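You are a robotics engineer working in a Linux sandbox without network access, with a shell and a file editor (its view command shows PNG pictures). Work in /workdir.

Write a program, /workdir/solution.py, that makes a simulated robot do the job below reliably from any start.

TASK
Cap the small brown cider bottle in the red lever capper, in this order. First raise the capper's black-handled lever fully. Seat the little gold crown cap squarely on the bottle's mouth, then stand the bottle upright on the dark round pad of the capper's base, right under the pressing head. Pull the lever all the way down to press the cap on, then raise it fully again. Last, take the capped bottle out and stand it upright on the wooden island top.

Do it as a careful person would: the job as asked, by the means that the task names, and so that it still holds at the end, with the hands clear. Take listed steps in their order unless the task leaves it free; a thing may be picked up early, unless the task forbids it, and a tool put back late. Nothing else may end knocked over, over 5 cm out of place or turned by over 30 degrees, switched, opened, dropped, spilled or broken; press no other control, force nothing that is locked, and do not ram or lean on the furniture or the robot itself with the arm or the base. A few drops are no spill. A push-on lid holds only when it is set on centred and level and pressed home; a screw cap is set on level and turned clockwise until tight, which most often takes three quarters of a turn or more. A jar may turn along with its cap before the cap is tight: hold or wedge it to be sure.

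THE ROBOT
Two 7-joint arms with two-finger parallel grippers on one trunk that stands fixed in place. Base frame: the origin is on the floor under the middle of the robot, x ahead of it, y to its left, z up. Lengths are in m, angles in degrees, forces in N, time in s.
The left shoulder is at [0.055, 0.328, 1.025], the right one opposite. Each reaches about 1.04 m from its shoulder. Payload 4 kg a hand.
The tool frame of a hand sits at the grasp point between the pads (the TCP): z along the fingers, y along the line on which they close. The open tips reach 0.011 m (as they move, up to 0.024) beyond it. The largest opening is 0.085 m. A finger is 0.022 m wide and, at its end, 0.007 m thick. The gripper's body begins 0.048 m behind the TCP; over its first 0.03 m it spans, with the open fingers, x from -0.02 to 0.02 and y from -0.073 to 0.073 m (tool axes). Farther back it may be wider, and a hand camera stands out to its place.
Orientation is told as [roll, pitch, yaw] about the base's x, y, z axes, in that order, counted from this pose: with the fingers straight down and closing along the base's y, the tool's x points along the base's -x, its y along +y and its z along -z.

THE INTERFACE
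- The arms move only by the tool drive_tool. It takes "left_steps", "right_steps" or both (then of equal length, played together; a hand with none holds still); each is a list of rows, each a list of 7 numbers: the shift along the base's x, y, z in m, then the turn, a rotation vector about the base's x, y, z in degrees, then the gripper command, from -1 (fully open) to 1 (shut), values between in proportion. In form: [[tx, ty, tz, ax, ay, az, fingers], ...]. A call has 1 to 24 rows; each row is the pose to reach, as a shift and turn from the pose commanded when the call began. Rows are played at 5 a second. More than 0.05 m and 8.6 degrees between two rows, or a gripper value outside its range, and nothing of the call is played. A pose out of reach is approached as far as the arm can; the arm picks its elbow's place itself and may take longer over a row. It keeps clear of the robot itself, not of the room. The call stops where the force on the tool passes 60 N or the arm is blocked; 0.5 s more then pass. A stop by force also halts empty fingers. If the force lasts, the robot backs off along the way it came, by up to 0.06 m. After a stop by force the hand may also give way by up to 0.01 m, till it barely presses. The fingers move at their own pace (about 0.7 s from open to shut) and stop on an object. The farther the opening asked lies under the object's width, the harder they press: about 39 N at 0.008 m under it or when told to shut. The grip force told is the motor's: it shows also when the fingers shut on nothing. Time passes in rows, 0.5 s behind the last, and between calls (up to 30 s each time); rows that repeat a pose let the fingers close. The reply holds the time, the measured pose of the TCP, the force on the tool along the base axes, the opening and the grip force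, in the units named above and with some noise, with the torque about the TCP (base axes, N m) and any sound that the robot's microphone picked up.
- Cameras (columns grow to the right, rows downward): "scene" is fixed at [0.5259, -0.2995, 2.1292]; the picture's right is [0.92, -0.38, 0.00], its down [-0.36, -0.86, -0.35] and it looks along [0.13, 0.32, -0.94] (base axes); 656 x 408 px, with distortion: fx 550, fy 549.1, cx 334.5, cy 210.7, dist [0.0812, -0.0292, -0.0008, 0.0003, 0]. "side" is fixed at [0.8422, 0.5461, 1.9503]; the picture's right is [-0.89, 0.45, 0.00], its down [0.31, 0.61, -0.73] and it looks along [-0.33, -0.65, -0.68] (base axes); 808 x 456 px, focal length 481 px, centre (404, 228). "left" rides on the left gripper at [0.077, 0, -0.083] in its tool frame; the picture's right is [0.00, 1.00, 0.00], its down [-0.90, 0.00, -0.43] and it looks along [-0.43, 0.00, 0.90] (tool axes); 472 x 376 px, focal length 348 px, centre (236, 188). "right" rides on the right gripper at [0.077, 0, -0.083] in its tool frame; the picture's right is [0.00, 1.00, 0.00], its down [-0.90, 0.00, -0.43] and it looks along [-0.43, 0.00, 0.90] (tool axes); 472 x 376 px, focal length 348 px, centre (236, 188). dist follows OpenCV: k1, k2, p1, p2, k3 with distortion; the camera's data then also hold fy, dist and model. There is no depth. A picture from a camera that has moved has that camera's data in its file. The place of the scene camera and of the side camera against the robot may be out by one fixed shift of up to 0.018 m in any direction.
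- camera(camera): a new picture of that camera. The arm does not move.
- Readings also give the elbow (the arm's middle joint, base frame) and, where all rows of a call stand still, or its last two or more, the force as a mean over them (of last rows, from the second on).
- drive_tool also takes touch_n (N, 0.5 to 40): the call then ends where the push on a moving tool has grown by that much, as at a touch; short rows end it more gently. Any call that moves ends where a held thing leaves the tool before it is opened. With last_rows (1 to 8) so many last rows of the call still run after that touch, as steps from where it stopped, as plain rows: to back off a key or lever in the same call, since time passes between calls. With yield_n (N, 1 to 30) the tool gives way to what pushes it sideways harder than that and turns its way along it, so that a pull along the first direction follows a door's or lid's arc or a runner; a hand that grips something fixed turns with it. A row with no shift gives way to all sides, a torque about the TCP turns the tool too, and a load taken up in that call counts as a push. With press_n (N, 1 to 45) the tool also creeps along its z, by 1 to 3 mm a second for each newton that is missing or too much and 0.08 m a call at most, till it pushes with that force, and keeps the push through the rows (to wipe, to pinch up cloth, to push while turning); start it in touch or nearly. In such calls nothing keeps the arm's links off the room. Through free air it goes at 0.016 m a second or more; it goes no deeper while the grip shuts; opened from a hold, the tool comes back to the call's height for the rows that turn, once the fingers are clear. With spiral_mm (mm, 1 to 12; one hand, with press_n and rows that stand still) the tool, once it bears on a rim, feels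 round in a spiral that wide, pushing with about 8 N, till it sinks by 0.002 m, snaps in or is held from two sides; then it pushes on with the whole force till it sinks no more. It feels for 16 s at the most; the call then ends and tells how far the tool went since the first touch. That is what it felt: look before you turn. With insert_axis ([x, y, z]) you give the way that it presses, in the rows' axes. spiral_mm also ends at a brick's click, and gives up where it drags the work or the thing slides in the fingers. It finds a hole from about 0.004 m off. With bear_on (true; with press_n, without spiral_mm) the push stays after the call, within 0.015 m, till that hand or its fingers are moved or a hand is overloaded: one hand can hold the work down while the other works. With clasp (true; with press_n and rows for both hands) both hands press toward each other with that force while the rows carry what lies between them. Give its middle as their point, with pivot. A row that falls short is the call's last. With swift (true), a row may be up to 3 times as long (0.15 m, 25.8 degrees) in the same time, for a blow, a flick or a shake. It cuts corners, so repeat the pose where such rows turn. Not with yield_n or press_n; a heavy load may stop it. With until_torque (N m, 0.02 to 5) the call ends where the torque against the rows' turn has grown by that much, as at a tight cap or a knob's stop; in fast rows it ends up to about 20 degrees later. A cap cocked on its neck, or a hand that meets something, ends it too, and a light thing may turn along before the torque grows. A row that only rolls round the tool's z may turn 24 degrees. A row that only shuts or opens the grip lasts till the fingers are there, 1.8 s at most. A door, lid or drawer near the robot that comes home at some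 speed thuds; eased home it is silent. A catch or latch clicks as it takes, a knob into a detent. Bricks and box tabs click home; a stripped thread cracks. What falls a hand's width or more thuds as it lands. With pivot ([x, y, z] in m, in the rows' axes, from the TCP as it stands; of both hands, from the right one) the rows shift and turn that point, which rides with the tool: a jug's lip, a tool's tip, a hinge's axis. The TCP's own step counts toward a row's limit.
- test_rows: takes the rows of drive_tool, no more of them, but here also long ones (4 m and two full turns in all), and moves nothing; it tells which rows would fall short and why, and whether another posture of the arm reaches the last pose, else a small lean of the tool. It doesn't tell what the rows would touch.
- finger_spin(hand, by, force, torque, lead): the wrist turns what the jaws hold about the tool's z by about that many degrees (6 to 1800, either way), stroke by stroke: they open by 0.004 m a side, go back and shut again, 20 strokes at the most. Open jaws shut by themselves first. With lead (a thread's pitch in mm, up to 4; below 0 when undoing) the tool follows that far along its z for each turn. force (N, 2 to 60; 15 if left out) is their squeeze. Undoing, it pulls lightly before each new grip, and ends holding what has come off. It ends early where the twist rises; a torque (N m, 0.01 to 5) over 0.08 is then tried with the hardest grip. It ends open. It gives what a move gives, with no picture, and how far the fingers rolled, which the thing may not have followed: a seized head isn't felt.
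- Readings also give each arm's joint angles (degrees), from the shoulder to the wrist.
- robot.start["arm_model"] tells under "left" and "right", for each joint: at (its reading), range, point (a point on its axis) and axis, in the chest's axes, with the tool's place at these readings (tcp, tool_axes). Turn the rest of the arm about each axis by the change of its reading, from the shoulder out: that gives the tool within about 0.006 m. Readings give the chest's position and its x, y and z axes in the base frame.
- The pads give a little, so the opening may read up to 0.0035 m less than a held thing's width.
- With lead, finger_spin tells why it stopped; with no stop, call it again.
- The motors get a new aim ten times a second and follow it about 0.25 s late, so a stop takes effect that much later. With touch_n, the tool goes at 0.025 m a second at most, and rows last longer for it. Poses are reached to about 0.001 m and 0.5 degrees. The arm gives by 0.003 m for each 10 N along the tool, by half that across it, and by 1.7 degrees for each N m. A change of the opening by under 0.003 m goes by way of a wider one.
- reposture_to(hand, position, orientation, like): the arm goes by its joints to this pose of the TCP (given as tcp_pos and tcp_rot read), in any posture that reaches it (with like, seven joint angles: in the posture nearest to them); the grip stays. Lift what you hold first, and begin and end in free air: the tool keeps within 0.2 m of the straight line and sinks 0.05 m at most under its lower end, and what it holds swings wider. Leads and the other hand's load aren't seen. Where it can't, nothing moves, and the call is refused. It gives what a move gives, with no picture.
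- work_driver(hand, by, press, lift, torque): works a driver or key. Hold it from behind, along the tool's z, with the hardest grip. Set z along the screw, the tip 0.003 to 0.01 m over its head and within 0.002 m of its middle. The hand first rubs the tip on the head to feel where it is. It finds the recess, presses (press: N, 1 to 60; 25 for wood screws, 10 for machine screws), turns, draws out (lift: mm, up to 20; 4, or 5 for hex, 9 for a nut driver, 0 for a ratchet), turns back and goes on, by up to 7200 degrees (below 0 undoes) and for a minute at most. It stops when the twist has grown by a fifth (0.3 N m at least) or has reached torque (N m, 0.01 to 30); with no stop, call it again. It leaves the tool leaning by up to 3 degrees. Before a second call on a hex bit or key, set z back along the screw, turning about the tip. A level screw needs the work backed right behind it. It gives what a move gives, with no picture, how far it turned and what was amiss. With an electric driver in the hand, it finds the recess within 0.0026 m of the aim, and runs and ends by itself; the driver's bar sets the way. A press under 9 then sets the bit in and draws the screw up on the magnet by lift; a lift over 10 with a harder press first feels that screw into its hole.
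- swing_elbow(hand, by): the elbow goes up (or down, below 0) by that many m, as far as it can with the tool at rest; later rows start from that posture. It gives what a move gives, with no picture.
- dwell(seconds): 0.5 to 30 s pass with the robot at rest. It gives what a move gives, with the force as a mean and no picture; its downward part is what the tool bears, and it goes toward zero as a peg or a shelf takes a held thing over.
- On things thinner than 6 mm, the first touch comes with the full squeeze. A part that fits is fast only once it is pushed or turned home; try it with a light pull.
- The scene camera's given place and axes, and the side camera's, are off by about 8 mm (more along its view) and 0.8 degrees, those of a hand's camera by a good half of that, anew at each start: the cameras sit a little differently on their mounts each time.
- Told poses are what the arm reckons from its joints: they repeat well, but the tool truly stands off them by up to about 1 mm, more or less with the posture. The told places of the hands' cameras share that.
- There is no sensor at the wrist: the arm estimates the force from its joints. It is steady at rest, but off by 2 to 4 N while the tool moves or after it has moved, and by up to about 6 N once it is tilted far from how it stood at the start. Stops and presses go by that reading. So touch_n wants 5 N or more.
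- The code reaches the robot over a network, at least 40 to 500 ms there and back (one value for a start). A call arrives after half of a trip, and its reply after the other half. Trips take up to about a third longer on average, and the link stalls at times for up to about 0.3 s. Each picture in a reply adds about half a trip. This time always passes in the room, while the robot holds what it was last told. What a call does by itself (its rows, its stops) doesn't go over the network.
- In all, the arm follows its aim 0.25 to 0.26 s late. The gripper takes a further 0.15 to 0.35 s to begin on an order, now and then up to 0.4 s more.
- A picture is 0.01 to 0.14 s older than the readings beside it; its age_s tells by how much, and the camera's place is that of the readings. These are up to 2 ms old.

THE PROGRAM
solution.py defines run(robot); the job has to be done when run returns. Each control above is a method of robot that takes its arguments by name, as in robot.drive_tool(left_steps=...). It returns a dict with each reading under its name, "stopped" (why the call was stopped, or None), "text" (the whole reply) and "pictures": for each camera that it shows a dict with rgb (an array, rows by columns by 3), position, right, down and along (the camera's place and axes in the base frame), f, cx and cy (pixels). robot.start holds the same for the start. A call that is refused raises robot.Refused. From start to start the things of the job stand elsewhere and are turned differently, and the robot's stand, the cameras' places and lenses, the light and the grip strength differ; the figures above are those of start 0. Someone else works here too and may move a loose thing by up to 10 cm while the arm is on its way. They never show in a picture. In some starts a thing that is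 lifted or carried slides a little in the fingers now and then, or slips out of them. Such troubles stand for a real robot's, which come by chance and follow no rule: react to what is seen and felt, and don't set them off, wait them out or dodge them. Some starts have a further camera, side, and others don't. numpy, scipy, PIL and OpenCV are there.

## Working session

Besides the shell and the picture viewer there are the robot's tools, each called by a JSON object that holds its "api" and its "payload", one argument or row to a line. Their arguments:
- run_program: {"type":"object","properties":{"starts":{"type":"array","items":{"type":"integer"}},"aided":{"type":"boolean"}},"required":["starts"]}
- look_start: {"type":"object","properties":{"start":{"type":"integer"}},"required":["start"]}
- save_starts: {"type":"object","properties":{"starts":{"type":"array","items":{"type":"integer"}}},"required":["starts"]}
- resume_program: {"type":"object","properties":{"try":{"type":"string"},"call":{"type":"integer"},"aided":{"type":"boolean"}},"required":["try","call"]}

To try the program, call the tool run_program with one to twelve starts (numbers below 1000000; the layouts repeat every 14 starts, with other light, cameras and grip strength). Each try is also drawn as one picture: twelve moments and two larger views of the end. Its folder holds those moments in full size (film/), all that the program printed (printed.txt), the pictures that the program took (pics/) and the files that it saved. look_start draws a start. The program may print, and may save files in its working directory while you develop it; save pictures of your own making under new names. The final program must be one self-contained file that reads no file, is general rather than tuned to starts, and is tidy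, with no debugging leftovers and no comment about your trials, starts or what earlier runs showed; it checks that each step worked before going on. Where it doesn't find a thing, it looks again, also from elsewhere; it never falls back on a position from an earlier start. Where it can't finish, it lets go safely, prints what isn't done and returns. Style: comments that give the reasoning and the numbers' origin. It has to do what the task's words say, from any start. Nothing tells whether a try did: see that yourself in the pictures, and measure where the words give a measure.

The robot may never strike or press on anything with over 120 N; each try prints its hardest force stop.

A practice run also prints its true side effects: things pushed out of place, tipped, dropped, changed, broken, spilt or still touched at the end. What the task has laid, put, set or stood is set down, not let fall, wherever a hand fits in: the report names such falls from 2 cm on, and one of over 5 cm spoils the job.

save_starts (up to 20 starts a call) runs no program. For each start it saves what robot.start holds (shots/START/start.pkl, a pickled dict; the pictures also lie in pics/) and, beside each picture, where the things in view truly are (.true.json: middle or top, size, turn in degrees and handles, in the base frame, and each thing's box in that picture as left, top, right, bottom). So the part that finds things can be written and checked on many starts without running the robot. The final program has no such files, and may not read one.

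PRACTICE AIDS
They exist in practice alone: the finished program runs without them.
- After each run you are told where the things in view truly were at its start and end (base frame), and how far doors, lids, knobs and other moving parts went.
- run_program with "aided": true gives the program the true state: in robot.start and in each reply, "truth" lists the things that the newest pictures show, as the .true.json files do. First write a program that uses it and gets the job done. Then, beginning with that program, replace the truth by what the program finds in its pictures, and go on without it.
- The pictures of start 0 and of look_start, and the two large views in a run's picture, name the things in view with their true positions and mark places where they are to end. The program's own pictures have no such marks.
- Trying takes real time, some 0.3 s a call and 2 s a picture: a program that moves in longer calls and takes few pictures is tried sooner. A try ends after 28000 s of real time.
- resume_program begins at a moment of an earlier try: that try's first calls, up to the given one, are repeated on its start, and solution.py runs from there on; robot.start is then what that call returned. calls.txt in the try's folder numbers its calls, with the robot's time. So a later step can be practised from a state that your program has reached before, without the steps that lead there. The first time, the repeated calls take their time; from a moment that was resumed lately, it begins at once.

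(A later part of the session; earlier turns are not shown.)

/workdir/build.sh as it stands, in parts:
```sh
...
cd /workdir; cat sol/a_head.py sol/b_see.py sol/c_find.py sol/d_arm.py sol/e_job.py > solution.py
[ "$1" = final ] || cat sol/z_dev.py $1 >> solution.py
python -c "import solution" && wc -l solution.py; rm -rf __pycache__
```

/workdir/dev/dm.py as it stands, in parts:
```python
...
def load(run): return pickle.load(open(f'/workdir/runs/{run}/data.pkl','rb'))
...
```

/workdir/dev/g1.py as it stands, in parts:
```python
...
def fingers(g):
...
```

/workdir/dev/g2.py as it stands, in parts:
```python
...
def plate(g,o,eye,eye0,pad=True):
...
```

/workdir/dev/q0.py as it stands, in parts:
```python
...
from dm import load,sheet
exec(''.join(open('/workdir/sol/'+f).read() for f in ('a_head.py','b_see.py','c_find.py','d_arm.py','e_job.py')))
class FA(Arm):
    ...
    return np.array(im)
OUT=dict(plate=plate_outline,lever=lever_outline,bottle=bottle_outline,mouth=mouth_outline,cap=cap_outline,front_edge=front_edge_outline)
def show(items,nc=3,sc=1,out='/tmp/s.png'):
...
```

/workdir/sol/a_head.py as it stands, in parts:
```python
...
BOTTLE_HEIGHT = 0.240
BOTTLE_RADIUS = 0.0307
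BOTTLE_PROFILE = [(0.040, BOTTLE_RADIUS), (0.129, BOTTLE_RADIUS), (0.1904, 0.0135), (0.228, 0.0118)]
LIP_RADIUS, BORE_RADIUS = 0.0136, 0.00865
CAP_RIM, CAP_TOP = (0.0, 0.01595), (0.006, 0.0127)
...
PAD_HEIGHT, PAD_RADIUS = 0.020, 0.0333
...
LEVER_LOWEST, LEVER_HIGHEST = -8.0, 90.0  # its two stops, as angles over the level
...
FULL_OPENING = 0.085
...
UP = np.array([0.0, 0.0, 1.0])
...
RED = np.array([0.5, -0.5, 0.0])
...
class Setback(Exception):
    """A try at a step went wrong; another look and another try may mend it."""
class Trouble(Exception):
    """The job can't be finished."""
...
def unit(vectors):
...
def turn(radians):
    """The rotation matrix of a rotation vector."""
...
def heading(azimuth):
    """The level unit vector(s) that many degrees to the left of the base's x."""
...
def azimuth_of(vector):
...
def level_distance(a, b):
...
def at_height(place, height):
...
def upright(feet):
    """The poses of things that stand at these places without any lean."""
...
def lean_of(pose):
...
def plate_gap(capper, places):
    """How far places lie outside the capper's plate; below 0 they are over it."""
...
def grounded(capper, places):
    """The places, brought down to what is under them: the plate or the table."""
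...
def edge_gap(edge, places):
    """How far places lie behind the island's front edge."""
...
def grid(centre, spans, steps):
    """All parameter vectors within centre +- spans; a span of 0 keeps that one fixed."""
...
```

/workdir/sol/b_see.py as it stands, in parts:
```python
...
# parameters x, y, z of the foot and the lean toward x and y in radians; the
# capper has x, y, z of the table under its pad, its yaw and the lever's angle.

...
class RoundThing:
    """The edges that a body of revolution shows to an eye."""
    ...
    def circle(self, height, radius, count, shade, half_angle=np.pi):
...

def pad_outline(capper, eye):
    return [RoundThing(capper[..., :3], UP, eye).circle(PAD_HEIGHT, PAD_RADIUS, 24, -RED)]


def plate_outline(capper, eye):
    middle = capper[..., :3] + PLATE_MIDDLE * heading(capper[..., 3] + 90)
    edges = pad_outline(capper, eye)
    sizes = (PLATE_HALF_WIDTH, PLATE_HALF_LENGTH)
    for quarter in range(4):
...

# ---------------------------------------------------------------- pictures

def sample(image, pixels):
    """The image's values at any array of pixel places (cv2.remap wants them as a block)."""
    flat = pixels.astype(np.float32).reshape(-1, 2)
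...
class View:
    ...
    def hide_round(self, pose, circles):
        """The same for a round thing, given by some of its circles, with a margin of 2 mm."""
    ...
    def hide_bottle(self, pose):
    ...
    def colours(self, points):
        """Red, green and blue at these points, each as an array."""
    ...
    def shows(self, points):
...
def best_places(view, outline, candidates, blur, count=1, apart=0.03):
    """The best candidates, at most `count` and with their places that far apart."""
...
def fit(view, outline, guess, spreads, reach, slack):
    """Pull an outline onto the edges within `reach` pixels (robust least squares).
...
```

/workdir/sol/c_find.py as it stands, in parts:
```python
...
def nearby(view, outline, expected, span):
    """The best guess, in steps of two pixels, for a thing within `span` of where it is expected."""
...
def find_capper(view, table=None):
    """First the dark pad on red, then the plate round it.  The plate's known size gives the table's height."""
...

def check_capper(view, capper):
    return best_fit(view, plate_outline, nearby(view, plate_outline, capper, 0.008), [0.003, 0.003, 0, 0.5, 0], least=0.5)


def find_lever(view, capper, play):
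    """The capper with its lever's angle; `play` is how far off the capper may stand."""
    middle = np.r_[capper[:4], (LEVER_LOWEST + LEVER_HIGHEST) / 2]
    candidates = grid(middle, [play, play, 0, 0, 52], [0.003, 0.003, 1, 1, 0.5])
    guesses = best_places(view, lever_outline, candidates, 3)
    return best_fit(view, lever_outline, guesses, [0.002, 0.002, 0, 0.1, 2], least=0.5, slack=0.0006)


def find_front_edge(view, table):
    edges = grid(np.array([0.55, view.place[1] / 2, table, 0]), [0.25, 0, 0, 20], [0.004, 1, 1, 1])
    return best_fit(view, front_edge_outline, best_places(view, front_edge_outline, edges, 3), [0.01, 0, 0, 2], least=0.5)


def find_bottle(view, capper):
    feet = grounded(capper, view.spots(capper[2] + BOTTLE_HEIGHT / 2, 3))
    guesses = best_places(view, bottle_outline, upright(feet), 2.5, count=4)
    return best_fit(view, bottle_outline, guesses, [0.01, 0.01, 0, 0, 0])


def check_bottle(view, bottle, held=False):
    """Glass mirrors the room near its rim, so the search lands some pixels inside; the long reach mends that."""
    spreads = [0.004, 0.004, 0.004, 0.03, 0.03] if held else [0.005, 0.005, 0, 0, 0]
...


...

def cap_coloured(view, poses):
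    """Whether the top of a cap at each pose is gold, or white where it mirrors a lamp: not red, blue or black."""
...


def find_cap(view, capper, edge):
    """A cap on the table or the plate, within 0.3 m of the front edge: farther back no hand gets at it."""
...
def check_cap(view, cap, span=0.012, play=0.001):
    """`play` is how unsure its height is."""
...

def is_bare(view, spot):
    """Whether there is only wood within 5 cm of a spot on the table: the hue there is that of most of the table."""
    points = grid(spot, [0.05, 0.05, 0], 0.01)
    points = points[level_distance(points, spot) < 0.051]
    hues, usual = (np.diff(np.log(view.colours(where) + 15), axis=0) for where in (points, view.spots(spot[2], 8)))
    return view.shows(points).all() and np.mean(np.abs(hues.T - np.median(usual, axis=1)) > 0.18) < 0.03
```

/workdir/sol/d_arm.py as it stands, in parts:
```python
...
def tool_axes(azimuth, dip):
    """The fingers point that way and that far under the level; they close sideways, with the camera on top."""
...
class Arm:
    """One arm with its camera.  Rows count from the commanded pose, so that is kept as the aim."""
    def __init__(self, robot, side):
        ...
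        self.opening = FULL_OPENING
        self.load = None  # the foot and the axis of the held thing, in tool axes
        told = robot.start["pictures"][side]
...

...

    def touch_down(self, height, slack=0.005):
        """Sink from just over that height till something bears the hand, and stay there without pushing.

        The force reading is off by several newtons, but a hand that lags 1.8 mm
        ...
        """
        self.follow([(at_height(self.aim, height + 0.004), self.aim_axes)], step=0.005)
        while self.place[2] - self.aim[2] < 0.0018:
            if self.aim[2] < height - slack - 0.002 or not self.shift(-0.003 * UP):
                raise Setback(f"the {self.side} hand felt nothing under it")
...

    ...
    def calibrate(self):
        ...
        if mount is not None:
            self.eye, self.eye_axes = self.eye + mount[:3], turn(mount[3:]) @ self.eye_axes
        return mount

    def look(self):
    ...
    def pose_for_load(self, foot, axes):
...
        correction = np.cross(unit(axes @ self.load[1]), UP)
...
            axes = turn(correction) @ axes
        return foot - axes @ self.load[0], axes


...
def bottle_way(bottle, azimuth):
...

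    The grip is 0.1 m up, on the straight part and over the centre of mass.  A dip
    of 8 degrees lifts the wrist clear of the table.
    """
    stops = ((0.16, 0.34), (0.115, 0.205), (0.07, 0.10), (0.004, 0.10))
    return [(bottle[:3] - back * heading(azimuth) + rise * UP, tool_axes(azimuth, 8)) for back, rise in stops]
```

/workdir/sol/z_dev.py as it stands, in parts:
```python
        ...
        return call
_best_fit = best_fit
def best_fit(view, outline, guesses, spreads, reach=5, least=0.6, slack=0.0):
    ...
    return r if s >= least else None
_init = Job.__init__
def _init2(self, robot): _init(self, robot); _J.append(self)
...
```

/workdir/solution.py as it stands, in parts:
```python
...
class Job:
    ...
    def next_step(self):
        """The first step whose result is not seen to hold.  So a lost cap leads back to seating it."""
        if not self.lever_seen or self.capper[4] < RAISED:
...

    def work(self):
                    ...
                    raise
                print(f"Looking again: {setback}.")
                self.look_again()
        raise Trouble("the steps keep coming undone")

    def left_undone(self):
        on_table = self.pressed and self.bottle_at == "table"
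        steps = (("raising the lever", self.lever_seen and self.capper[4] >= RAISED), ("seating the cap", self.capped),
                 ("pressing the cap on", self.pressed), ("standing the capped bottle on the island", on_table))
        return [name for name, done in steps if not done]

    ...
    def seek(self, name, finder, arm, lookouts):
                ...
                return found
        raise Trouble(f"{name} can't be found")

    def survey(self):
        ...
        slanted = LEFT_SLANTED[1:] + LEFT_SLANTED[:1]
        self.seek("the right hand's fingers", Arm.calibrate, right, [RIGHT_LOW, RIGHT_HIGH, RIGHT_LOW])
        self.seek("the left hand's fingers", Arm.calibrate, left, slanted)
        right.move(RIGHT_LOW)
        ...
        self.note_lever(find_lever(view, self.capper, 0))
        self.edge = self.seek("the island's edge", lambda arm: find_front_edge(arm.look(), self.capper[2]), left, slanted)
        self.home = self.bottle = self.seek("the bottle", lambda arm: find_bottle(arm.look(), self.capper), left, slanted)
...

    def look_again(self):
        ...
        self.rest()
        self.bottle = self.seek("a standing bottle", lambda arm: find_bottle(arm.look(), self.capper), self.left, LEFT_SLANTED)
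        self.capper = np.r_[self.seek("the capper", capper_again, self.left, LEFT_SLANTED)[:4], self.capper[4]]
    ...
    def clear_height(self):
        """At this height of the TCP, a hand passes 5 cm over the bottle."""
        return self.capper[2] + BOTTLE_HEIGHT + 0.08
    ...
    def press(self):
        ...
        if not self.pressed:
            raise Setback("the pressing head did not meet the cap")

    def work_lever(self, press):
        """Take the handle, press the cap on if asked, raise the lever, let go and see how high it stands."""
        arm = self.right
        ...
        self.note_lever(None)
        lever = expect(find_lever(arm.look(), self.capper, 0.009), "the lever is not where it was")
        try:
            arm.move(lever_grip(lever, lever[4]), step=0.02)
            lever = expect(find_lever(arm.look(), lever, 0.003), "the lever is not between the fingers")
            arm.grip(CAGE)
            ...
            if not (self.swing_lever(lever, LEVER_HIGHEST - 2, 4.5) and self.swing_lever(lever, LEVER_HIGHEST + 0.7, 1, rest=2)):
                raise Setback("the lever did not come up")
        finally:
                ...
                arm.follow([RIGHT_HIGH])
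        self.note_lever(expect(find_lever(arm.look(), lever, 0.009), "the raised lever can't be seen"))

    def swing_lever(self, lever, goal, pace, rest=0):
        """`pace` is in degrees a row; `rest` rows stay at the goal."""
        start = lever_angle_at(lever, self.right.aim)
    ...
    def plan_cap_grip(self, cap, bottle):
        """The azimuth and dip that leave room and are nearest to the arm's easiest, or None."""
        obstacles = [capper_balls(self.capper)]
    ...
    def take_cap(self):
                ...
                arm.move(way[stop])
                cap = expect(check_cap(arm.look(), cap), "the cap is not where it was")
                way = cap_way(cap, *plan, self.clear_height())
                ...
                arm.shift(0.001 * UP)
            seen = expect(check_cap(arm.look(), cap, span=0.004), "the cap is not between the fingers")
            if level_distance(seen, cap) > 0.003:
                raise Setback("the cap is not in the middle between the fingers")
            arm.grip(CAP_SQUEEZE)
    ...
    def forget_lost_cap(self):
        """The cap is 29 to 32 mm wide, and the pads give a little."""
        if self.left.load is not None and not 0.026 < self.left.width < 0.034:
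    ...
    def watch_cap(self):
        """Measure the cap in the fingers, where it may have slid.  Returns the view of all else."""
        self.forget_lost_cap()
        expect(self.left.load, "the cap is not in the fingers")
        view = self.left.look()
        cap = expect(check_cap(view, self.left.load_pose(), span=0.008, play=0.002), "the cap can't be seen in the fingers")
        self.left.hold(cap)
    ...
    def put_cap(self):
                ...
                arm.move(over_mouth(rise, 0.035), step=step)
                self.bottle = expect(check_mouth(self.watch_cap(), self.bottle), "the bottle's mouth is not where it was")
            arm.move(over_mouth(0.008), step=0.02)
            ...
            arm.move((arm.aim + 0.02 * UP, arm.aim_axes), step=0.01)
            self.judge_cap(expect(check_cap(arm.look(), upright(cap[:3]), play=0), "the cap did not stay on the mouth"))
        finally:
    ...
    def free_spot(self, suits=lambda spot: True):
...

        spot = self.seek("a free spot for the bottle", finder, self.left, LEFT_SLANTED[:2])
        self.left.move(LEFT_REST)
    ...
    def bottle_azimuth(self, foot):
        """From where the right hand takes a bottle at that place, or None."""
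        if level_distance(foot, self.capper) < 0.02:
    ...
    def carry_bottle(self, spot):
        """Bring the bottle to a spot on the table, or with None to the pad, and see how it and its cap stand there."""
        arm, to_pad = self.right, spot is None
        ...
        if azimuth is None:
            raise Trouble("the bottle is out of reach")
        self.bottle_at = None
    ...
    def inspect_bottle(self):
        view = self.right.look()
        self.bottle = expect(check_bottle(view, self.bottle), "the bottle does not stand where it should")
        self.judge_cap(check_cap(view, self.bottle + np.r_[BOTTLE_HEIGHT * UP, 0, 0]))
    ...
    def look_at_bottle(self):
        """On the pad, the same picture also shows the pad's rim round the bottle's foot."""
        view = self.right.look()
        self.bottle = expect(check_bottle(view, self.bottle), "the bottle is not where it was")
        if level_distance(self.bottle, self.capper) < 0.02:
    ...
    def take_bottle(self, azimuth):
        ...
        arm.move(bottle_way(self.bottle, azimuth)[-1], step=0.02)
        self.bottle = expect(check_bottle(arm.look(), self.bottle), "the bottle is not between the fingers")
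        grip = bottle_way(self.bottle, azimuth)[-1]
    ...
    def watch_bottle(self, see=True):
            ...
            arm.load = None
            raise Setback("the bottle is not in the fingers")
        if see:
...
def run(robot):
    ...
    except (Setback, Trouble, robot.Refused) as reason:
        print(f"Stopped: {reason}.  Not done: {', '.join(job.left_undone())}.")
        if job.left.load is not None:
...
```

View /tmp/s.png

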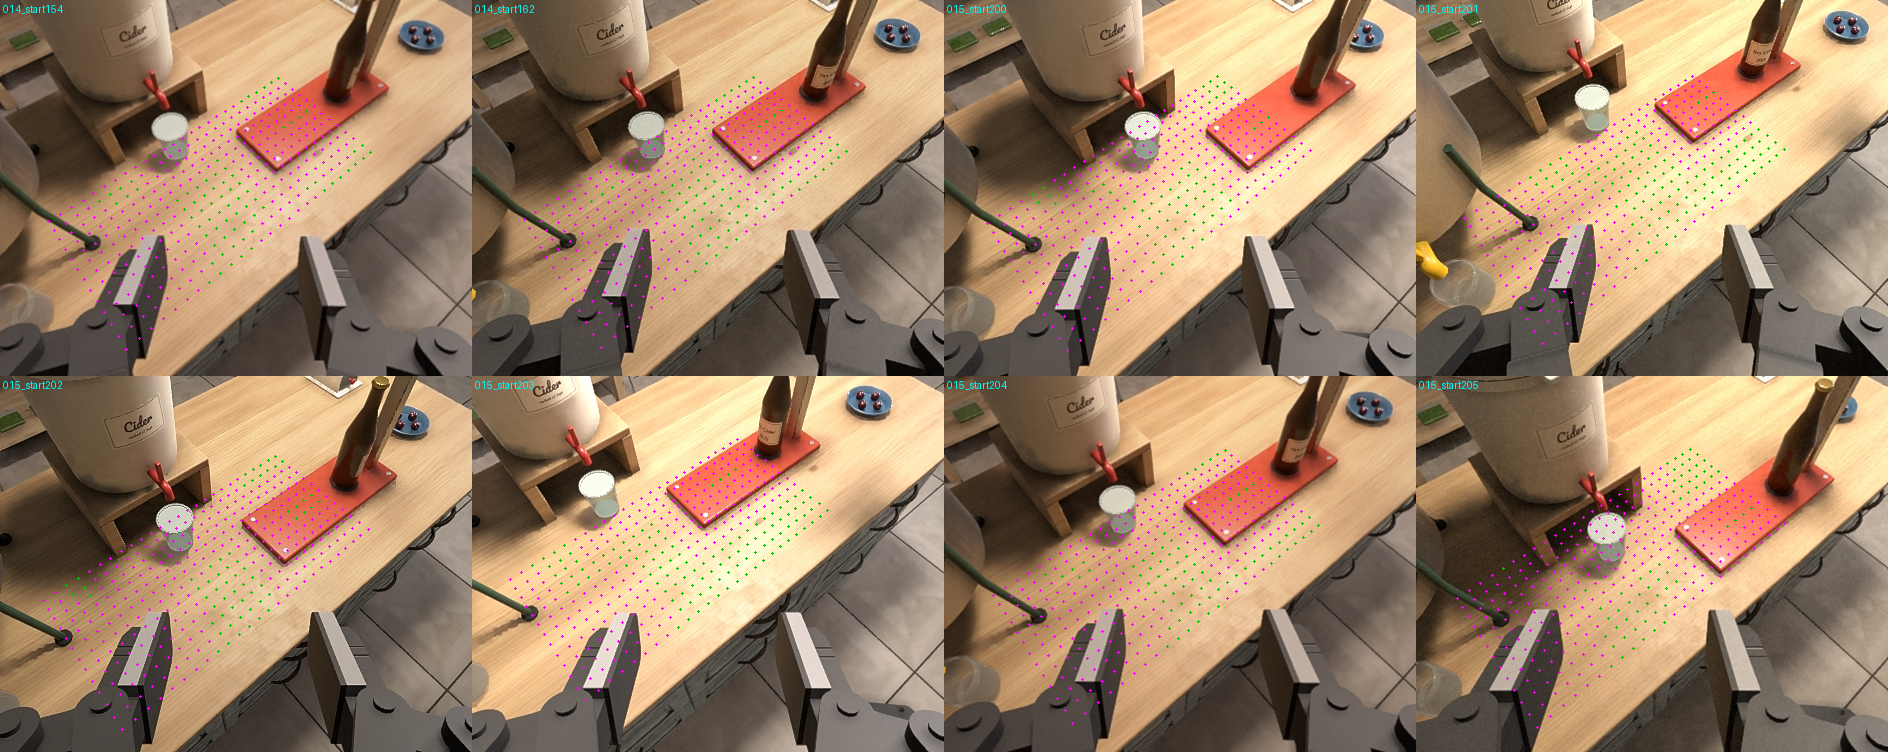

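```bash
cd /workdir && cp -r sol sol_v1 && python - <<'EOF'
def sub(f,a,b):
    s=open(f).read(); assert s.count(a)==1,(f,a,s.count(a)); open(f,'w').write(s.replace(a,b))
A,B,C,D,E,Z=['sol/'+x for x in('a_head.py','b_see.py','c_find.py','d_arm.py','e_job.py','z_dev.py')]
sub(B,'''def pad_outline(capper, eye):
    return [RoundThing(capper[..., :3], UP, eye).circle(PAD_HEIGHT, PAD_RADIUS, 24, -RED)]
''','''def pad_outline(capper, eye):
    return [RoundThing(capper[..., :3], UP, eye).circle(PAD_HEIGHT, PAD_RADIUS, 24, -RED)]


def pad_rim_outline(capper, eye):
    """The near half of the pad's rim, which shows round the foot of a bottle on it."""
    return [RoundThing(capper[..., :3], UP, eye).circle(PAD_HEIGHT, PAD_RADIUS, 24, -RED, 1.7)]
''')
sub(B,'''

# ---------------------------------------------------------------- pictures
''','''

def confined(outline, pose, ways):
    """The outline of a thing that can leave `pose` only in certain ways.  Its parameters say how far in each."""
    return lambda amounts, eye: outline(pose + amounts @ ways, eye)


# ---------------------------------------------------------------- pictures
''')
s=open(C).read()
i,j=s.index('def check_capper'),s.index('def find_front_edge')
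s=s[:i]+'''def check_capper(view, capper):
    guesses = nearby(view, plate_outline, capper, 0.009)
    return best_fit(view, plate_outline, guesses, [0.003, 0.003, 0, 0.5, 0], least=0.7)


def check_pad_rim(view, capper):
    guesses = nearby(view, pad_rim_outline, capper, 0.015)
    return best_fit(view, pad_rim_outline, guesses, [0.003, 0.003, 0, 0, 0], slack=0.0006)


def find_lever(view, capper):
    """The capper with its lever's angle.  The lever also shows a small shift of the capper along its length.

    Its underside mirrors the table, so from afar only three of its four flanks are sharp.
    """
    level = np.r_[capper[:4], 0]
    ways = np.array([np.r_[heading(capper[3] + 90), 0, 0], [0, 0, 0, 0, 1]])
    outline = confined(lever_outline, level, ways)
    angles = np.arange(LEVER_LOWEST - 3, LEVER_HIGHEST + 3, 0.25)
    guesses = best_places(view, outline, np.column_stack([np.zeros(len(angles)), angles]), 1.5)
    found = best_fit(view, outline, guesses, [0.002, 2], reach=8, least=0.45, slack=0.0012)
    return None if found is None else level + found @ ways


'''+s[j:]
i,j=s.index('def check_bottle'),s.index('def cap_coloured')
s=s[:i]+'''def check_bottle(view, bottle):
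    """Glass mirrors the room near its rim, so the search lands some pixels inside; the long reach mends that."""
    guesses = [bottle] + nearby(view, bottle_outline, bottle, 0.012)
    return best_fit(view, bottle_outline, guesses, [0.005, 0.005, 0, 0, 0], reach=10, least=0.5, slack=0.0006)


def find_tilt(view, bottle, forward):
    """How a held bottle has tipped forward about its grip, as a change of its pose; flat pads allow no other tilt.

    Its place is fitted too, but from afar that is unsure by 15 mm.
    """
    ways = np.vstack([np.r_[-BOTTLE_GRIP * forward, forward[:2]], np.eye(5)[:3]])
    outline = confined(bottle_outline, bottle, ways)
    candidates = grid(np.zeros(4), [0.25, 0.009, 0.009, 0.012], [0.025, 0.003, 0.003, 0.004])
    guesses = [np.zeros(4)] + best_places(view, outline, candidates, 1.5)
    found = best_fit(view, outline, guesses, [0.1, 0.004, 0.004, 0.004], reach=4, least=0.7)
    return None if found is None else found[0] * ways[0]


def check_mouth(view, bottle):
    guesses = nearby(view, mouth_outline, bottle, 0.015)
    found = best_fit(view, mouth_outline, guesses, [0.003, 0.003, 0.002, 0, 0], reach=3)
    return None if found is None else upright(at_height(found, bottle[2]))


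'''+s[j:]
i=s.index('def is_bare')
s=s[:i]+'''def is_bare(view, spot):
    """Whether the table has no edge within 5 cm of a spot.  Grain and glare make steps of under a fifth per cm."""
    points = grid(spot, [0.05, 0.05, 0], 0.01).reshape(11, 11, 3)
    shades = np.log(view.colours(points) + 15)
    return view.shows(points).all() and all(np.abs(np.diff(shades, axis=axis)).max() < 0.3 for axis in (1, 2))


'''
open(C,'w').write(s)
sub(A,'LIP_RADIUS, BORE_RADIUS','BOTTLE_GRIP = 0.10  # the height of the grip: on the straight part and over the centre of mass\nLIP_RADIUS, BORE_RADIUS')
sub(D,'''    The grip is 0.1 m up, on the straight part and over the centre of mass.  A dip
    of 8 degrees lifts the wrist clear of the table.
    """
    stops = ((0.16, 0.34), (0.115, 0.205), (0.07, 0.10), (0.004, 0.10))''','''    A dip of 8 degrees lifts the wrist clear of the table.
    """
    stops = ((0.16, 0.34), (0.115, 0.205), (0.07, BOTTLE_GRIP), (0.004, BOTTLE_GRIP))''')
sub(D,'''        """The tool's pose that has the load stand at `foot`.  A lean under 5 degrees is within the error of sight."""
        correction = np.cross(unit(axes @ self.load[1]), UP)
        if np.linalg.norm(correction) > np.radians(5):
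            axes = turn(correction) @ axes
''','''        """The tool's pose, with about these axes, that has the load stand upright at `foot`."""
        axes = turn(np.cross(unit(axes @ self.load[1]), UP)) @ axes
''')
sub(D,'''    def touch_down(self, height, slack=0.005):
        """Sink from just over that height till something bears the hand, and stay there without pushing.
''','''    def touch_down(self, height, doubt):
        """Sink till something bears the hand, within `doubt` of that height, and stay there without pushing.
''')
sub(D,'''        self.follow([(at_height(self.aim, height + 0.004), self.aim_axes)], step=0.005)
        while self.place[2] - self.aim[2] < 0.0018:
            if self.aim[2] < height - slack - 0.002 or not self.shift(-0.003 * UP):''','''        if self.aim[2] > height + doubt:
            self.follow([(at_height(self.aim, height + doubt), self.aim_axes)], step=0.005)
        while self.place[2] - self.aim[2] < 0.0018:
            if self.aim[2] < height - doubt - 0.003 or not self.shift(-0.003 * UP):''')
sub(D,'''        self.load = None  # the foot''','''        self.calibrated = False
        self.load = None  # the foot''')
sub(D,'''            self.eye, self.eye_axes = self.eye + mount[:3], turn(mount[3:]) @ self.eye_axes
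''','''            self.eye, self.eye_axes = self.eye + mount[:3], turn(mount[3:]) @ self.eye_axes
            self.calibrated = True
''')
EOF
cat > sol/e_job.py <<'EOF'
# ---------------------------------------------------------------- the job

def lookout(x, y, z, azimuth, dip):
    return np.array([x, y, z]), tool_axes(azimuth, dip)


# Places to look from and to wait at.  All lie before the island and higher than
# a bottle on it, so the straight ways between them are free.
LEFT_WIDE, LEFT_REST = lookout(0.42, 0.17, 1.30, -18, 42), lookout(0.47, 0.45, 1.38, -40, 35)
LEFT_SLANTED = [LEFT_REST, LEFT_WIDE, lookout(0.44, 0.08, 1.32, 10, 35), lookout(0.44, 0.05, 1.32, -35, 35)]
LEFT_STEEP = [lookout(0.50, 0.02, 1.21, -20, 55), lookout(0.50, 0.30, 1.21, 0, 55),
              lookout(0.47, -0.16, 1.21, -35, 52), lookout(0.50, 0.12, 1.24, -15, 40)]
RIGHT_LOW, RIGHT_HIGH = lookout(0.46, -0.27, 1.31, 18, 25), lookout(0.52, -0.27, 1.42, 14, -20)
RIGHT_LEVEL, RIGHT_REST = lookout(0.49, -0.25, 1.35, 28, 2), lookout(0.52, -0.42, 1.36, -10, -15)
# Postures with the elbow up and the wrist untwisted; all later poses can be reached from them.
LEFT_POSTURE, RIGHT_POSTURE = [20, -20, 0, 94, 0, 54, 0], [12, -24, 5, 104, -7, 43, 10]

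CAGE = 0.029                  # 3 mm of play on each side of the handle, so that the arm and the hinge don't fight
CAP_OPENING = 0.040           # 4 mm of play on each side of the cap
CAP_SQUEEZE = 0.022           # 8 mm under the cap's width gives the full grip
RAISED = LEVER_HIGHEST - 1.5  # the lever's angle is seen to about 0.5 degrees
MOST_SETBACKS, MOST_STEPS = 10, 45


def expect(found, otherwise):
    if found is None:
        raise Setback(otherwise)
    return found


class Job:
    def __init__(self, robot):
        self.left, self.right = Arm(robot, "left"), Arm(robot, "right")
        self.capper = self.edge = self.bottle = None
        self.home = None         # where the bottle first stood
        self.cap = None          # where the loose cap was last seen
        self.cap_grip = None     # the azimuth and dip with which it was picked up, and where it lay
        self.surveyed = False    # whether the places of the capper and the bottle can be trusted
        self.lever_seen = False  # whether capper[4] is the lever's angle now
        self.bottle_at = None    # "pad" or "table", once a close look has shown it
        self.capped = self.pressed = False
        self.setbacks = self.pad_tries = 0

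    # ---- what to do next

    def next_step(self):
        """The first step whose result is not seen to hold.  So a lost cap leads back to seating it."""
        if not self.surveyed:
            return self.survey
        if not self.lever_is_raised():
            return self.raise_lever
        if not self.capped:
            return self.seat_cap if plate_gap(self.capper, self.bottle) > 0 else self.bottle_to_table
        if not self.pressed:
            return self.press if self.bottle_at == "pad" else self.bottle_to_pad
        return None if self.bottle_at == "table" else self.bottle_to_table

    def work(self):
        for _ in range(MOST_STEPS):
            step = self.next_step()
            if step is None:
                return
            try:
                step()
            except Setback as setback:
                self.setbacks += 1
                if self.setbacks > MOST_SETBACKS:
                    raise
                print(f"Looking again: {setback}.")
                self.surveyed, self.bottle_at = False, None
                self.rest()
                self.left.follow([LEFT_WIDE])
                self.right.follow([RIGHT_LOW])
        raise Trouble("the steps keep coming undone")

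    def left_undone(self):
        steps = (("raising the lever", self.lever_is_raised()), ("seating the cap", self.capped),
                 ("pressing the cap on", self.pressed),
                 ("standing the capped bottle on the island", self.pressed and self.bottle_at == "table"))
        return [name for name, done in steps if not done]

    def variation(self):
        """After a setback the hands come some degrees from the side, so that the cameras get other views."""
        return (0, 8, -8)[self.setbacks % 3]

    def clear_height(self):
        """At this height of the TCP, a hand passes 5 cm over the bottle."""
        return self.capper[2] + BOTTLE_HEIGHT + 0.08

    def park_left(self):
        """From there its camera overlooks the work, the better with open fingers."""
        if self.left.load is None:
            self.left.opening = FULL_OPENING
        self.left.follow([LEFT_REST])

    def rest(self):
        self.right.follow([RIGHT_REST])
        self.park_left()

    # ---- looking round

    def seek(self, name, finder, arm, lookouts):
        for pose in lookouts:
            arm.move(pose)
            found = finder(arm)
            if found is not None:
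                return found
        raise Trouble(f"{name} can't be found")

    def survey(self):
        """An arm's elbow drifts with every move, so each survey also puts the arms in a known posture."""
        left, right = self.left, self.right
        right.reposture(RIGHT_LOW, RIGHT_POSTURE)
        left.reposture(LEFT_WIDE, LEFT_POSTURE)
        if not left.calibrated:
            self.seek("the left hand's fingers", Arm.calibrate, left, LEFT_SLANTED[1:])
        if not right.calibrated:
            self.seek("the right hand's fingers", Arm.calibrate, right, [RIGHT_LOW, RIGHT_LEVEL, RIGHT_HIGH])
            right.move(RIGHT_LOW)
        # The two arms' reckonings differ by up to 5 mm, so the hand that works at the capper measures it if it can.
        capper = self.locate_capper(right)
        self.capper = self.seek("the capper", self.locate_capper, left, LEFT_SLANTED) if capper is None else capper
        if self.edge is None:
            self.edge = self.seek("the island's edge", lambda arm: find_front_edge(arm.look(), self.capper[2]),
                                  left, LEFT_SLANTED[1:])
        self.bottle = self.seek("a standing bottle", lambda arm: find_bottle(arm.look(), self.capper),
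                                left, LEFT_SLANTED)
        self.home = self.bottle if self.home is None else self.home
        self.park_left()
        self.surveyed = True

    def locate_capper(self, arm):
        view = arm.look()
        if self.bottle is None:
            return find_capper(view)
        view.hide_bottle(self.bottle if self.right.load is None else self.right.load_pose())
        found = check_capper(view, self.capper)
        found = find_capper(view, self.capper[2]) if found is None else found
        return None if found is None else np.r_[found[:4], self.capper[4]]

    def watch_capper(self):
        """From its rest the left camera is good to 7 mm, enough to tell whether someone has moved the capper."""
        found = self.locate_capper(self.left)
        if found is not None and level_distance(found, self.capper) > 0.012:
            raise Setback("the capper has been moved")

    # ---- the lever

    def lever_is_raised(self):
        return self.lever_seen and self.capper[4] >= RAISED

    def note_lever(self, lever):
        self.capper[4], self.lever_seen = lever[4], True

    def raise_lever(self):
        if not self.lever_seen:
            self.note_lever(self.seek("the lever", lambda arm: find_lever(arm.look(), self.capper),
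                                      self.right, [RIGHT_LOW, RIGHT_LEVEL, RIGHT_HIGH]))
        if self.lever_is_raised():
            return
        self.right.move(RIGHT_HIGH)
        if self.room_at_lever(self.bottle) < 0 < plate_gap(self.capper, self.bottle):
            self.carry_bottle(self.free_spot(lambda spot: self.room_at_lever(spot) > 0.01))
        else:
            self.work_lever(press=False)

    def room_at_lever(self, bottle):
        way = [lever_grip(self.capper, self.capper[4] + rise, back) for rise, back in ((0, 0.11), (0, 0), (25, 0))]
        return room([RIGHT_HIGH] + way, FULL_OPENING, bottle_balls(bottle))

    def press(self):
        self.work_lever(press=True)
        if not self.pressed:
            raise Setback("the pressing head did not meet the cap")

    def work_lever(self, press):
        """Take the handle, press the cap on if asked, raise the lever, let go and see how high it stands."""
        arm, before = self.right, 0.09 + self.variation() / 400
        self.lever_seen = False
        try:
            arm.move(lever_grip(self.capper, self.capper[4], before))
            self.watch_capper()
            lever = expect(find_lever(arm.look(), self.capper), "the lever is not where it was")
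            if abs(lever[4] - self.capper[4]) > 3:
                raise Setback("the lever has turned")
            self.turn_lever(lever, press)
            self.note_lever(expect(find_lever(arm.look(), lever), "the raised lever can't be seen"))
        finally:
            if arm.aim[2] < self.clear_height() + 0.1:
                arm.follow([RIGHT_HIGH])

    def turn_lever(self, lever, press):
        arm = self.right
        try:
            arm.move(lever_grip(lever, lever[4]), step=0.02)
            seen = expect(find_lever(arm.look(), lever), "the lever is not between the fingers")
            if abs(seen[4] - lever[4]) > 2:
                raise Setback("the lever is not in the middle between the fingers")
            arm.grip(CAGE)
            if press:
                # The head meets the cap when the lever is about level.  Aiming on to the
                # lower stop leaves the arm 3 cm short, which is a push of about 25 N: as much
                # as it gives without calling itself blocked.  The last rows hold that for 1 s.
                self.swing_lever(seen, 3, 4.5)
                self.swing_lever(seen, LEVER_LOWEST - 0.5, 1, rest=4)
                # On a bottle without a cap, the hand would have come down to -6 degrees.
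                self.pressed = -4.5 < lever_angle_at(seen, arm.place) < 0.5
            # The play in the fingers costs 0.4 degrees.  Only a little more is aimed
            # for, because the capper stands loose and slides from 4 N on.
            if not (self.swing_lever(seen, LEVER_HIGHEST - 2, 4.5)
                    and self.swing_lever(seen, LEVER_HIGHEST + 0.7, 1, rest=2)):
                raise Setback("the lever did not come up")
        finally:
            arm.grip(FULL_OPENING)
            arm.shift(-0.09 * arm.aim_axes[:, 2])

    def swing_lever(self, lever, goal, pace, rest=0):
        """`pace` is in degrees a row; `rest` rows stay at the goal."""
        start = lever_angle_at(lever, self.right.aim)
        angles = np.linspace(start, goal, 1 + int(np.ceil(abs(goal - start) / pace)))[1:]
        return self.right.follow([lever_grip(lever, angle) for angle in [*angles] + [goal] * rest])

    # ---- the cap

    def seat_cap(self):
        self.pressed, self.bottle_at = False, None
        self.right.move(RIGHT_REST)
        if self.left.load is None:
            self.take_cap()
        if self.left.load is not None:
            self.put_cap()
        self.park_left()

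    def seek_cap(self):
        def on_the_ground(arm):
            view = arm.look()
            view.hide_bottle(self.bottle)
            return find_cap(view, self.capper, self.edge)

        return self.seek("the cap", on_the_ground, self.left, LEFT_STEEP)

    def easy_azimuth(self, place):
        """The left hand points a little less far to the side than its arm."""
        return 0.7 * azimuth_of(place[:3] - self.left.shoulder) + self.variation()

    def reaches_mouth(self, bottle, dip):
        mouth = bottle[:3] + BOTTLE_HEIGHT * UP
        return self.left.reaches(cap_way(mouth, self.easy_azimuth(bottle), dip, self.clear_height()))

    def plan_cap_grip(self, cap, bottle):
        """The azimuth and dip that leave room and are nearest to the arm's easiest, or None."""
        obstacles = [capper_balls(self.capper)]
        if cap[2] < self.capper[2] + PAD_HEIGHT / 2:
            obstacles.append(plate_balls(self.capper))
        if cap[2] < self.capper[2] + BOTTLE_HEIGHT / 2:
            obstacles.append(bottle_balls(bottle))
        options = [(aside, dip) for aside in range(-75, 76, 15) for dip in (55, 45, 65)]
        for aside, dip in sorted(options, key=lambda option: abs(option[0]) + 2 * abs(option[1] - 55)):
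            azimuth = self.easy_azimuth(cap) + aside
            way = cap_way(cap, azimuth, dip, self.clear_height())
            if (self.left.reaches(way) and self.reaches_mouth(bottle, dip)
                    and room(way, CAP_OPENING, np.vstack(obstacles)) > 0):
                return azimuth, dip
        return None

    def take_cap(self):
        arm = self.left
        cap = self.seek_cap() if self.cap is None else self.cap
        plan = self.plan_cap_grip(cap, self.bottle)
        self.cap = None
        if plan is None:
            self.carry_bottle(self.free_spot(lambda spot: self.plan_cap_grip(cap, spot) is not None))
            return
        on_bottle = cap[2] > self.capper[2] + BOTTLE_HEIGHT / 2
        way = cap_way(cap, *plan, self.clear_height())
        arm.opening = CAP_OPENING
        arm.move(way[0])
        try:
            for stop in (1, 2):
                arm.move(way[stop])
                cap = expect(check_cap(arm.look(), cap), "the cap is not where it was")
                way = cap_way(cap, *plan, self.clear_height())
            grip, axes = way[-1]
            arm.move((grip + 0.01 * UP, axes))
            if on_bottle:
                arm.move((grip + 0.002 * UP, axes), step=0.005)
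            else:
                # The table is felt for; the tips then need 1 mm for their swing forward as they close.
                arm.touch_down(grip[2], 0.005)
                arm.shift(0.001 * UP)
            seen = expect(check_cap(arm.look(), cap, span=0.004), "the cap is not between the fingers")
            if level_distance(seen, cap) > 0.003:
                raise Setback("the cap is not in the middle between the fingers")
            arm.grip(CAP_SQUEEZE)
            arm.hold(upright(seen[:3]))
            self.cap_grip = (*plan, seen)
            arm.move((arm.aim + 0.02 * UP, axes), step=0.01)
            self.watch_cap()
        finally:
            self.forget_lost_cap()
            arm.follow(way[2::-1])

    def forget_lost_cap(self):
        """The cap is 29 to 32 mm wide, and the pads give a little."""
        if self.left.load is not None and not 0.026 < self.left.width < 0.034:
            self.left.load = None
        if self.left.load is None and self.left.opening < CAP_OPENING:
            self.left.grip(CAP_OPENING)

    def watch_cap(self):
        """Measure the cap in the fingers, where it may have slid.  Returns the view of all else."""
        self.forget_lost_cap()
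        expect(self.left.load, "the cap is not in the fingers")
        view, before = self.left.look(), self.left.load_pose()
        cap = expect(check_cap(view, before, span=0.008, play=0.002), "the cap can't be seen in the fingers")
        # Its lean is seen only to 4 degrees.
        self.left.hold(cap if lean_of(cap - before) > 6 else np.r_[cap[:3], before[3:]])
        view.hide_round(cap, [CAP_RIM, CAP_TOP])
        return view

    def put_cap(self):
        arm, dip = self.left, self.cap_grip[1]
        if not self.reaches_mouth(self.bottle, dip):
            self.carry_bottle(self.free_spot(lambda spot: self.reaches_mouth(spot, dip)))
            return
        azimuth = self.easy_azimuth(self.bottle)

        def over_mouth(rise, back=0.0):
            foot = self.bottle[:3] + (BOTTLE_HEIGHT + rise) * UP - back * heading(azimuth)
            return arm.pose_for_load(foot, tool_axes(azimuth, dip))

        try:
            # The cap is held 35 mm short of the mouth, so that one picture shows both.
            for rise, step in ((0.055, 0.04), (0.015, 0.02)):
                arm.move(over_mouth(rise, 0.035), step=step)
                view = self.watch_cap()
                self.bottle = expect(check_mouth(view, self.bottle), "the bottle's mouth is not where it was")
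            arm.move(over_mouth(0.009), step=0.02)
            self.watch_cap()
            arm.move(over_mouth(0.007))
            arm.touch_down(over_mouth(0)[0][2], 0.006)
            cap = upright(arm.load_pose()[:3])
            arm.grip(CAP_OPENING + 0.01)
            arm.load = None
            arm.move((arm.aim + 0.02 * UP, arm.aim_axes), step=0.01)
            cap = expect(check_cap(arm.look(), cap, play=0), "the cap did not stay on the mouth")
            self.judge_cap(cap, self.bottle)
        finally:
            self.forget_lost_cap()
            arm.follow([(at_height(arm.aim, self.clear_height()), arm.aim_axes)])

    def judge_cap(self, cap, bottle):
        """Note whether a cap that was looked for on the bottle sits squarely.  It is seen to 1.5 mm and 4 degrees."""
        self.capped = cap is not None and level_distance(cap, bottle) < 0.004 and lean_of(cap) < 7
        self.cap = None if self.capped else cap

    def lay_cap_back(self):
        azimuth, dip, cap = self.cap_grip
        way = cap_way(cap, azimuth, dip, self.clear_height())
        if room(way, CAP_OPENING, bottle_balls(self.bottle)) > 0 and self.left.follow(way[:-1]):
            try:
                self.left.touch_down(way[-1][0][2], 0.005)
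                self.left.grip(CAP_OPENING)
                self.left.load = None
            finally:
                self.left.follow(way[2::-1])

    # ---- the bottle

    def bottle_to_pad(self):
        self.carry_bottle(None)

    def bottle_to_table(self):
        clear = min(plate_gap(self.capper, self.bottle), edge_gap(self.edge, self.bottle) - 0.02) > BOTTLE_RADIUS
        self.carry_bottle(self.bottle[:3] if clear else self.free_spot())

    def free_spot(self, suits=lambda spot: True):
        """A bare spot well behind the front edge and off the plate, near where the bottle first stood."""
        inward, sideways = heading(self.edge[3]), heading(self.edge[3] + 90)
        on_edge = self.home[:3] - edge_gap(self.edge, self.home) * inward
        spots = [on_edge + depth * inward + aside * sideways
                 for depth in (0.08, 0.06) for aside in sorted(np.arange(-0.25, 0.26, 0.025), key=abs)]

        def finder(arm):
            view = arm.look()
            return next((spot for spot in spots if plate_gap(self.capper, spot) > 0.06 and is_bare(view, spot)
                         and suits(spot) and self.bottle_azimuth(spot) is not None), None)

        self.park_left()
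        return self.seek("a free spot for the bottle", finder, self.left, LEFT_SLANTED[:2])

    def at_pad(self, foot):
        return level_distance(foot, self.capper) < 0.02

    def bottle_azimuth(self, foot):
        """From where the right hand takes a bottle at that place, or None."""
        if self.at_pad(foot):
            return self.capper[3] - 10  # turned a little away from the column
        straight_out = azimuth_of(foot[:3] - self.right.shoulder) + self.variation()
        for aside in (0, 10, -10, 20, -20, 30, -30, 40):
            way = bottle_way(foot, straight_out + aside)
            if self.right.reaches(way) and room(way, FULL_OPENING, capper_balls(self.capper)) > 0.005:
                return straight_out + aside
        return None

    def is_centred(self):
        """The bottle's place on the pad is seen to 2 mm.  Each further try is judged 1 mm more leniently."""
        return level_distance(self.bottle, self.capper) < 0.002 + 0.001 * self.pad_tries

    def carry_bottle(self, spot):
        """Bring the bottle to a spot on the table, or with None to the pad, and see how it and its cap stand there."""
        arm, to_pad = self.right, spot is None
        azimuth = self.bottle_azimuth(self.bottle)
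        if azimuth is None:
            raise Trouble("the bottle is out of reach")
        self.bottle_at = None
        self.park_left()
        arm.move(bottle_way(self.bottle, azimuth)[0])
        self.inspect_bottle()
        if to_pad and not self.capped:
            return
        if to_pad or level_distance(spot, self.bottle) > 0.01:
            try:
                for stop in (1, 2):
                    arm.move(bottle_way(self.bottle, azimuth)[stop], step=0.03)
                    self.look_at_bottle()
                if not (to_pad and self.is_centred()):
                    self.take_bottle(azimuth)
                    self.put_bottle(self.capper[:3] + PAD_HEIGHT * UP if to_pad else spot)
            finally:
                self.leave_bottle()
            self.inspect_bottle()
        if not to_pad:
            self.bottle_at = "table"
        elif self.is_centred():
            self.bottle_at = "pad"

    def inspect_bottle(self):
        """A look at the whole bottle.  For its place the closer looks are better, unless it has clearly moved."""
        view = self.right.look()
        bottle = expect(check_bottle(view, self.bottle), "the bottle does not stand where it should")
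        self.judge_cap(check_cap(view, bottle + np.r_[BOTTLE_HEIGHT * UP, 0, 0]), bottle)
        if level_distance(bottle, self.bottle) > 0.005:
            self.bottle = bottle

    def look_at_bottle(self):
        """On the pad, the same picture also shows the pad's rim round the bottle's foot."""
        view = self.right.look()
        self.bottle = expect(check_bottle(view, self.bottle), "the bottle is not where it was")
        capper = check_pad_rim(view, self.capper) if self.at_pad(self.bottle) else None
        if capper is not None:
            self.capper = capper

    def take_bottle(self, azimuth):
        arm = self.right
        arm.move(bottle_way(self.bottle, azimuth)[-1], step=0.02)
        self.bottle = expect(check_bottle(arm.look(), self.bottle), "the bottle is not between the fingers")
        grip = bottle_way(self.bottle, azimuth)[-1]
        if np.linalg.norm(grip[0] - arm.place) > 0.002:
            arm.move(grip, step=0.005)
        arm.grip(0.0)
        arm.hold(self.bottle)
        arm.load[0, 1] = 0.0  # the fingers have pushed it to their middle
        self.feel_bottle()

    def holds_bottle(self):
        """The bottle is 61 mm wide, and the pads give a little."""
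        return self.right.load is not None and 0.055 < self.right.width < 0.066

    def feel_bottle(self):
        if not self.holds_bottle():
            raise Setback("the bottle is not in the fingers")

    def carrying_pose(self, foot, azimuth):
        """The bottle is carried low, with its foot 15 mm higher than the plate."""
        return self.right.pose_for_load(at_height(foot, self.capper[2] + PAD_HEIGHT + 0.015), tool_axes(azimuth, 8))

    def put_bottle(self, goal):
        """It goes slowly and upright, for the cap lies loose on it.  By the column, the way leads through the front."""
        arm, start = self.right, self.bottle[:3]
        azimuth, goal_azimuth = azimuth_of(arm.aim_axes[:, 2]), self.bottle_azimuth(goal)
        front = -0.05 * heading(self.capper[3] - 20)
        self.pad_tries += self.at_pad(goal)
        arm.move(self.carrying_pose(start, azimuth), step=0.005)
        self.straighten_bottle(start, azimuth)
        if level_distance(goal, start) > 0.03:
            way = [self.carrying_pose(start + front, azimuth)] if self.at_pad(start) else []
            if self.at_pad(goal):
                arm.move(*way, self.carrying_pose(goal + front, goal_azimuth), step=0.015, swing=4)
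                self.watch_capper()
                way = []
            arm.move(*way, self.carrying_pose(goal, goal_azimuth), step=0.015, swing=4)
        else:
            arm.move(self.carrying_pose(goal, goal_azimuth), step=0.005)
        self.straighten_bottle(goal, goal_azimuth)
        self.stand_bottle(goal[2], 0.014)
        arm.move(bottle_way(self.bottle, goal_azimuth)[2], step=0.02)
        self.look_at_bottle()

    def straighten_bottle(self, foot, azimuth):
        """A bottle let go aslant rocks and throws its cap off.  The left camera sees a tilt to about a degree."""
        arm = self.right
        for _ in range(3):
            self.feel_bottle()
            tilt = find_tilt(self.left.look(), arm.load_pose(), heading(azimuth))
            if tilt is None or lean_of(tilt) < 2:
                return
            arm.hold(arm.load_pose() + tilt)
            arm.move(self.carrying_pose(foot, azimuth), step=0.005, swing=1.5)

    def stand_bottle(self, ground, doubt):
        """`doubt` allows for a bottle that has slid down in the fingers."""
        arm = self.right
        arm.touch_down(arm.place[2] + ground - arm.load_pose()[2], doubt)
        self.bottle = upright(at_height(arm.load_pose(), ground))
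        arm.grip(FULL_OPENING)
        arm.load = None

    def stand_bottle_nearby(self):
        """Set it down at the first place on the way back where all its foot is borne."""
        arm = self.right
        feet = grounded(self.capper, np.linspace(arm.load_pose()[:3], self.bottle[:3], 50))
        firm = (np.abs(plate_gap(self.capper, feet)) > BOTTLE_RADIUS + 0.005) & (edge_gap(self.edge, feet) > 0.05)
        foot = feet[firm][0] if firm.any() else feet[-1]
        if level_distance(foot, feet[0]) > 0.001:
            arm.follow([self.carrying_pose(foot, azimuth_of(arm.aim_axes[:, 2]))], step=0.015, swing=4)
        self.stand_bottle(foot[2], 0.04)

    def leave_bottle(self):
        """Set the bottle down if it is still held, draw the fingers off backward, and rise."""
        arm = self.right
        if self.holds_bottle():
            self.stand_bottle_nearby()
        arm.load = None
        if arm.opening < FULL_OPENING:
            arm.grip(FULL_OPENING)
        back = -heading(azimuth_of(arm.aim_axes[:, 2]))
        distance = min(0.07, 0.07 - (arm.aim - self.bottle[:3]) @ back)
        if distance > 0.005:
            arm.shift(distance * back, step=0.02)
        rise = self.bottle[2] + 0.34 - arm.aim[2]
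        arm.shift(rise * (UP + 0.375 * back))


def run(robot):
    job = Job(robot)
    try:
        job.work()
    except (Setback, Trouble, robot.Refused) as reason:
        print(f"Stopped: {reason}.  Not done: {', '.join(job.left_undone())}.")
        if job.left.load is not None:
            job.lay_cap_back()
    job.rest()
EOF
python - <<'EOF'
s=open('/workdir/sol/z_dev.py').read()
i,j=s.index('_best_fit = best_fit'),s.index('_init = Job')
s=s[:i]+'''_confined = confined
def confined(outline, pose, ways):
    f = _confined(outline, pose, ways); f.__name__ = outline.__name__; f.full = lambda a: pose + a @ ways; return f
def best_fit(view, outline, guesses, spreads, reach=5, least=0.6, slack=0.0):
    fits = [fit(view, outline, g, spreads, reach, slack) for g in guesses]
    r0, s = max(fits, key=lambda p: p[1], default=(None, 0)); n = outline.__name__[:-8]
    r = outline.full(r0) if hasattr(outline, 'full') and r0 is not None else r0
    t = _true({'plate': 'capper', 'lever': 'capper', 'pad_rim': 'capper', 'mouth': 'bottle'}.get(n, n)) if n in ('plate', 'lever', 'pad_rim', 'mouth', 'bottle', 'cap') else None
    e = ''
    if r is not None:
        e = (r[:3] * 1e3).round(1).tolist(), (r[3:] * (1 if n in ('plate', 'lever', 'pad_rim', 'front_edge') else 57.3)).round(1).tolist()
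        if t is not None: e = *e, 'ERR', ((r[:3] - t[:3]) * 1e3).round(1).tolist(), *([round(r[4] - t[4], 1)] if n == 'lever' else [])
        if n == 'bottle' and hasattr(outline, 'full'): e = *e[:2], 'ERR', [round(float(r0[0] * 57.3), 1), 0, 0]
    _log(f'      fit {n} {s:.2f}{"" if s >= least else " REJECTED"}', *e); _D[-1]['fits'].append((n, s, r, t, least))
    return r0 if s >= least else None
'''+s[j:]
open('/workdir/sol/z_dev.py','w').write(s)
EOF
sed -i 's/OUT=dict(/OUT=dict(pad_rim=pad_rim_outline,/' dev/q0.py; ./build.sh
```

```text
1349 solution.py
```

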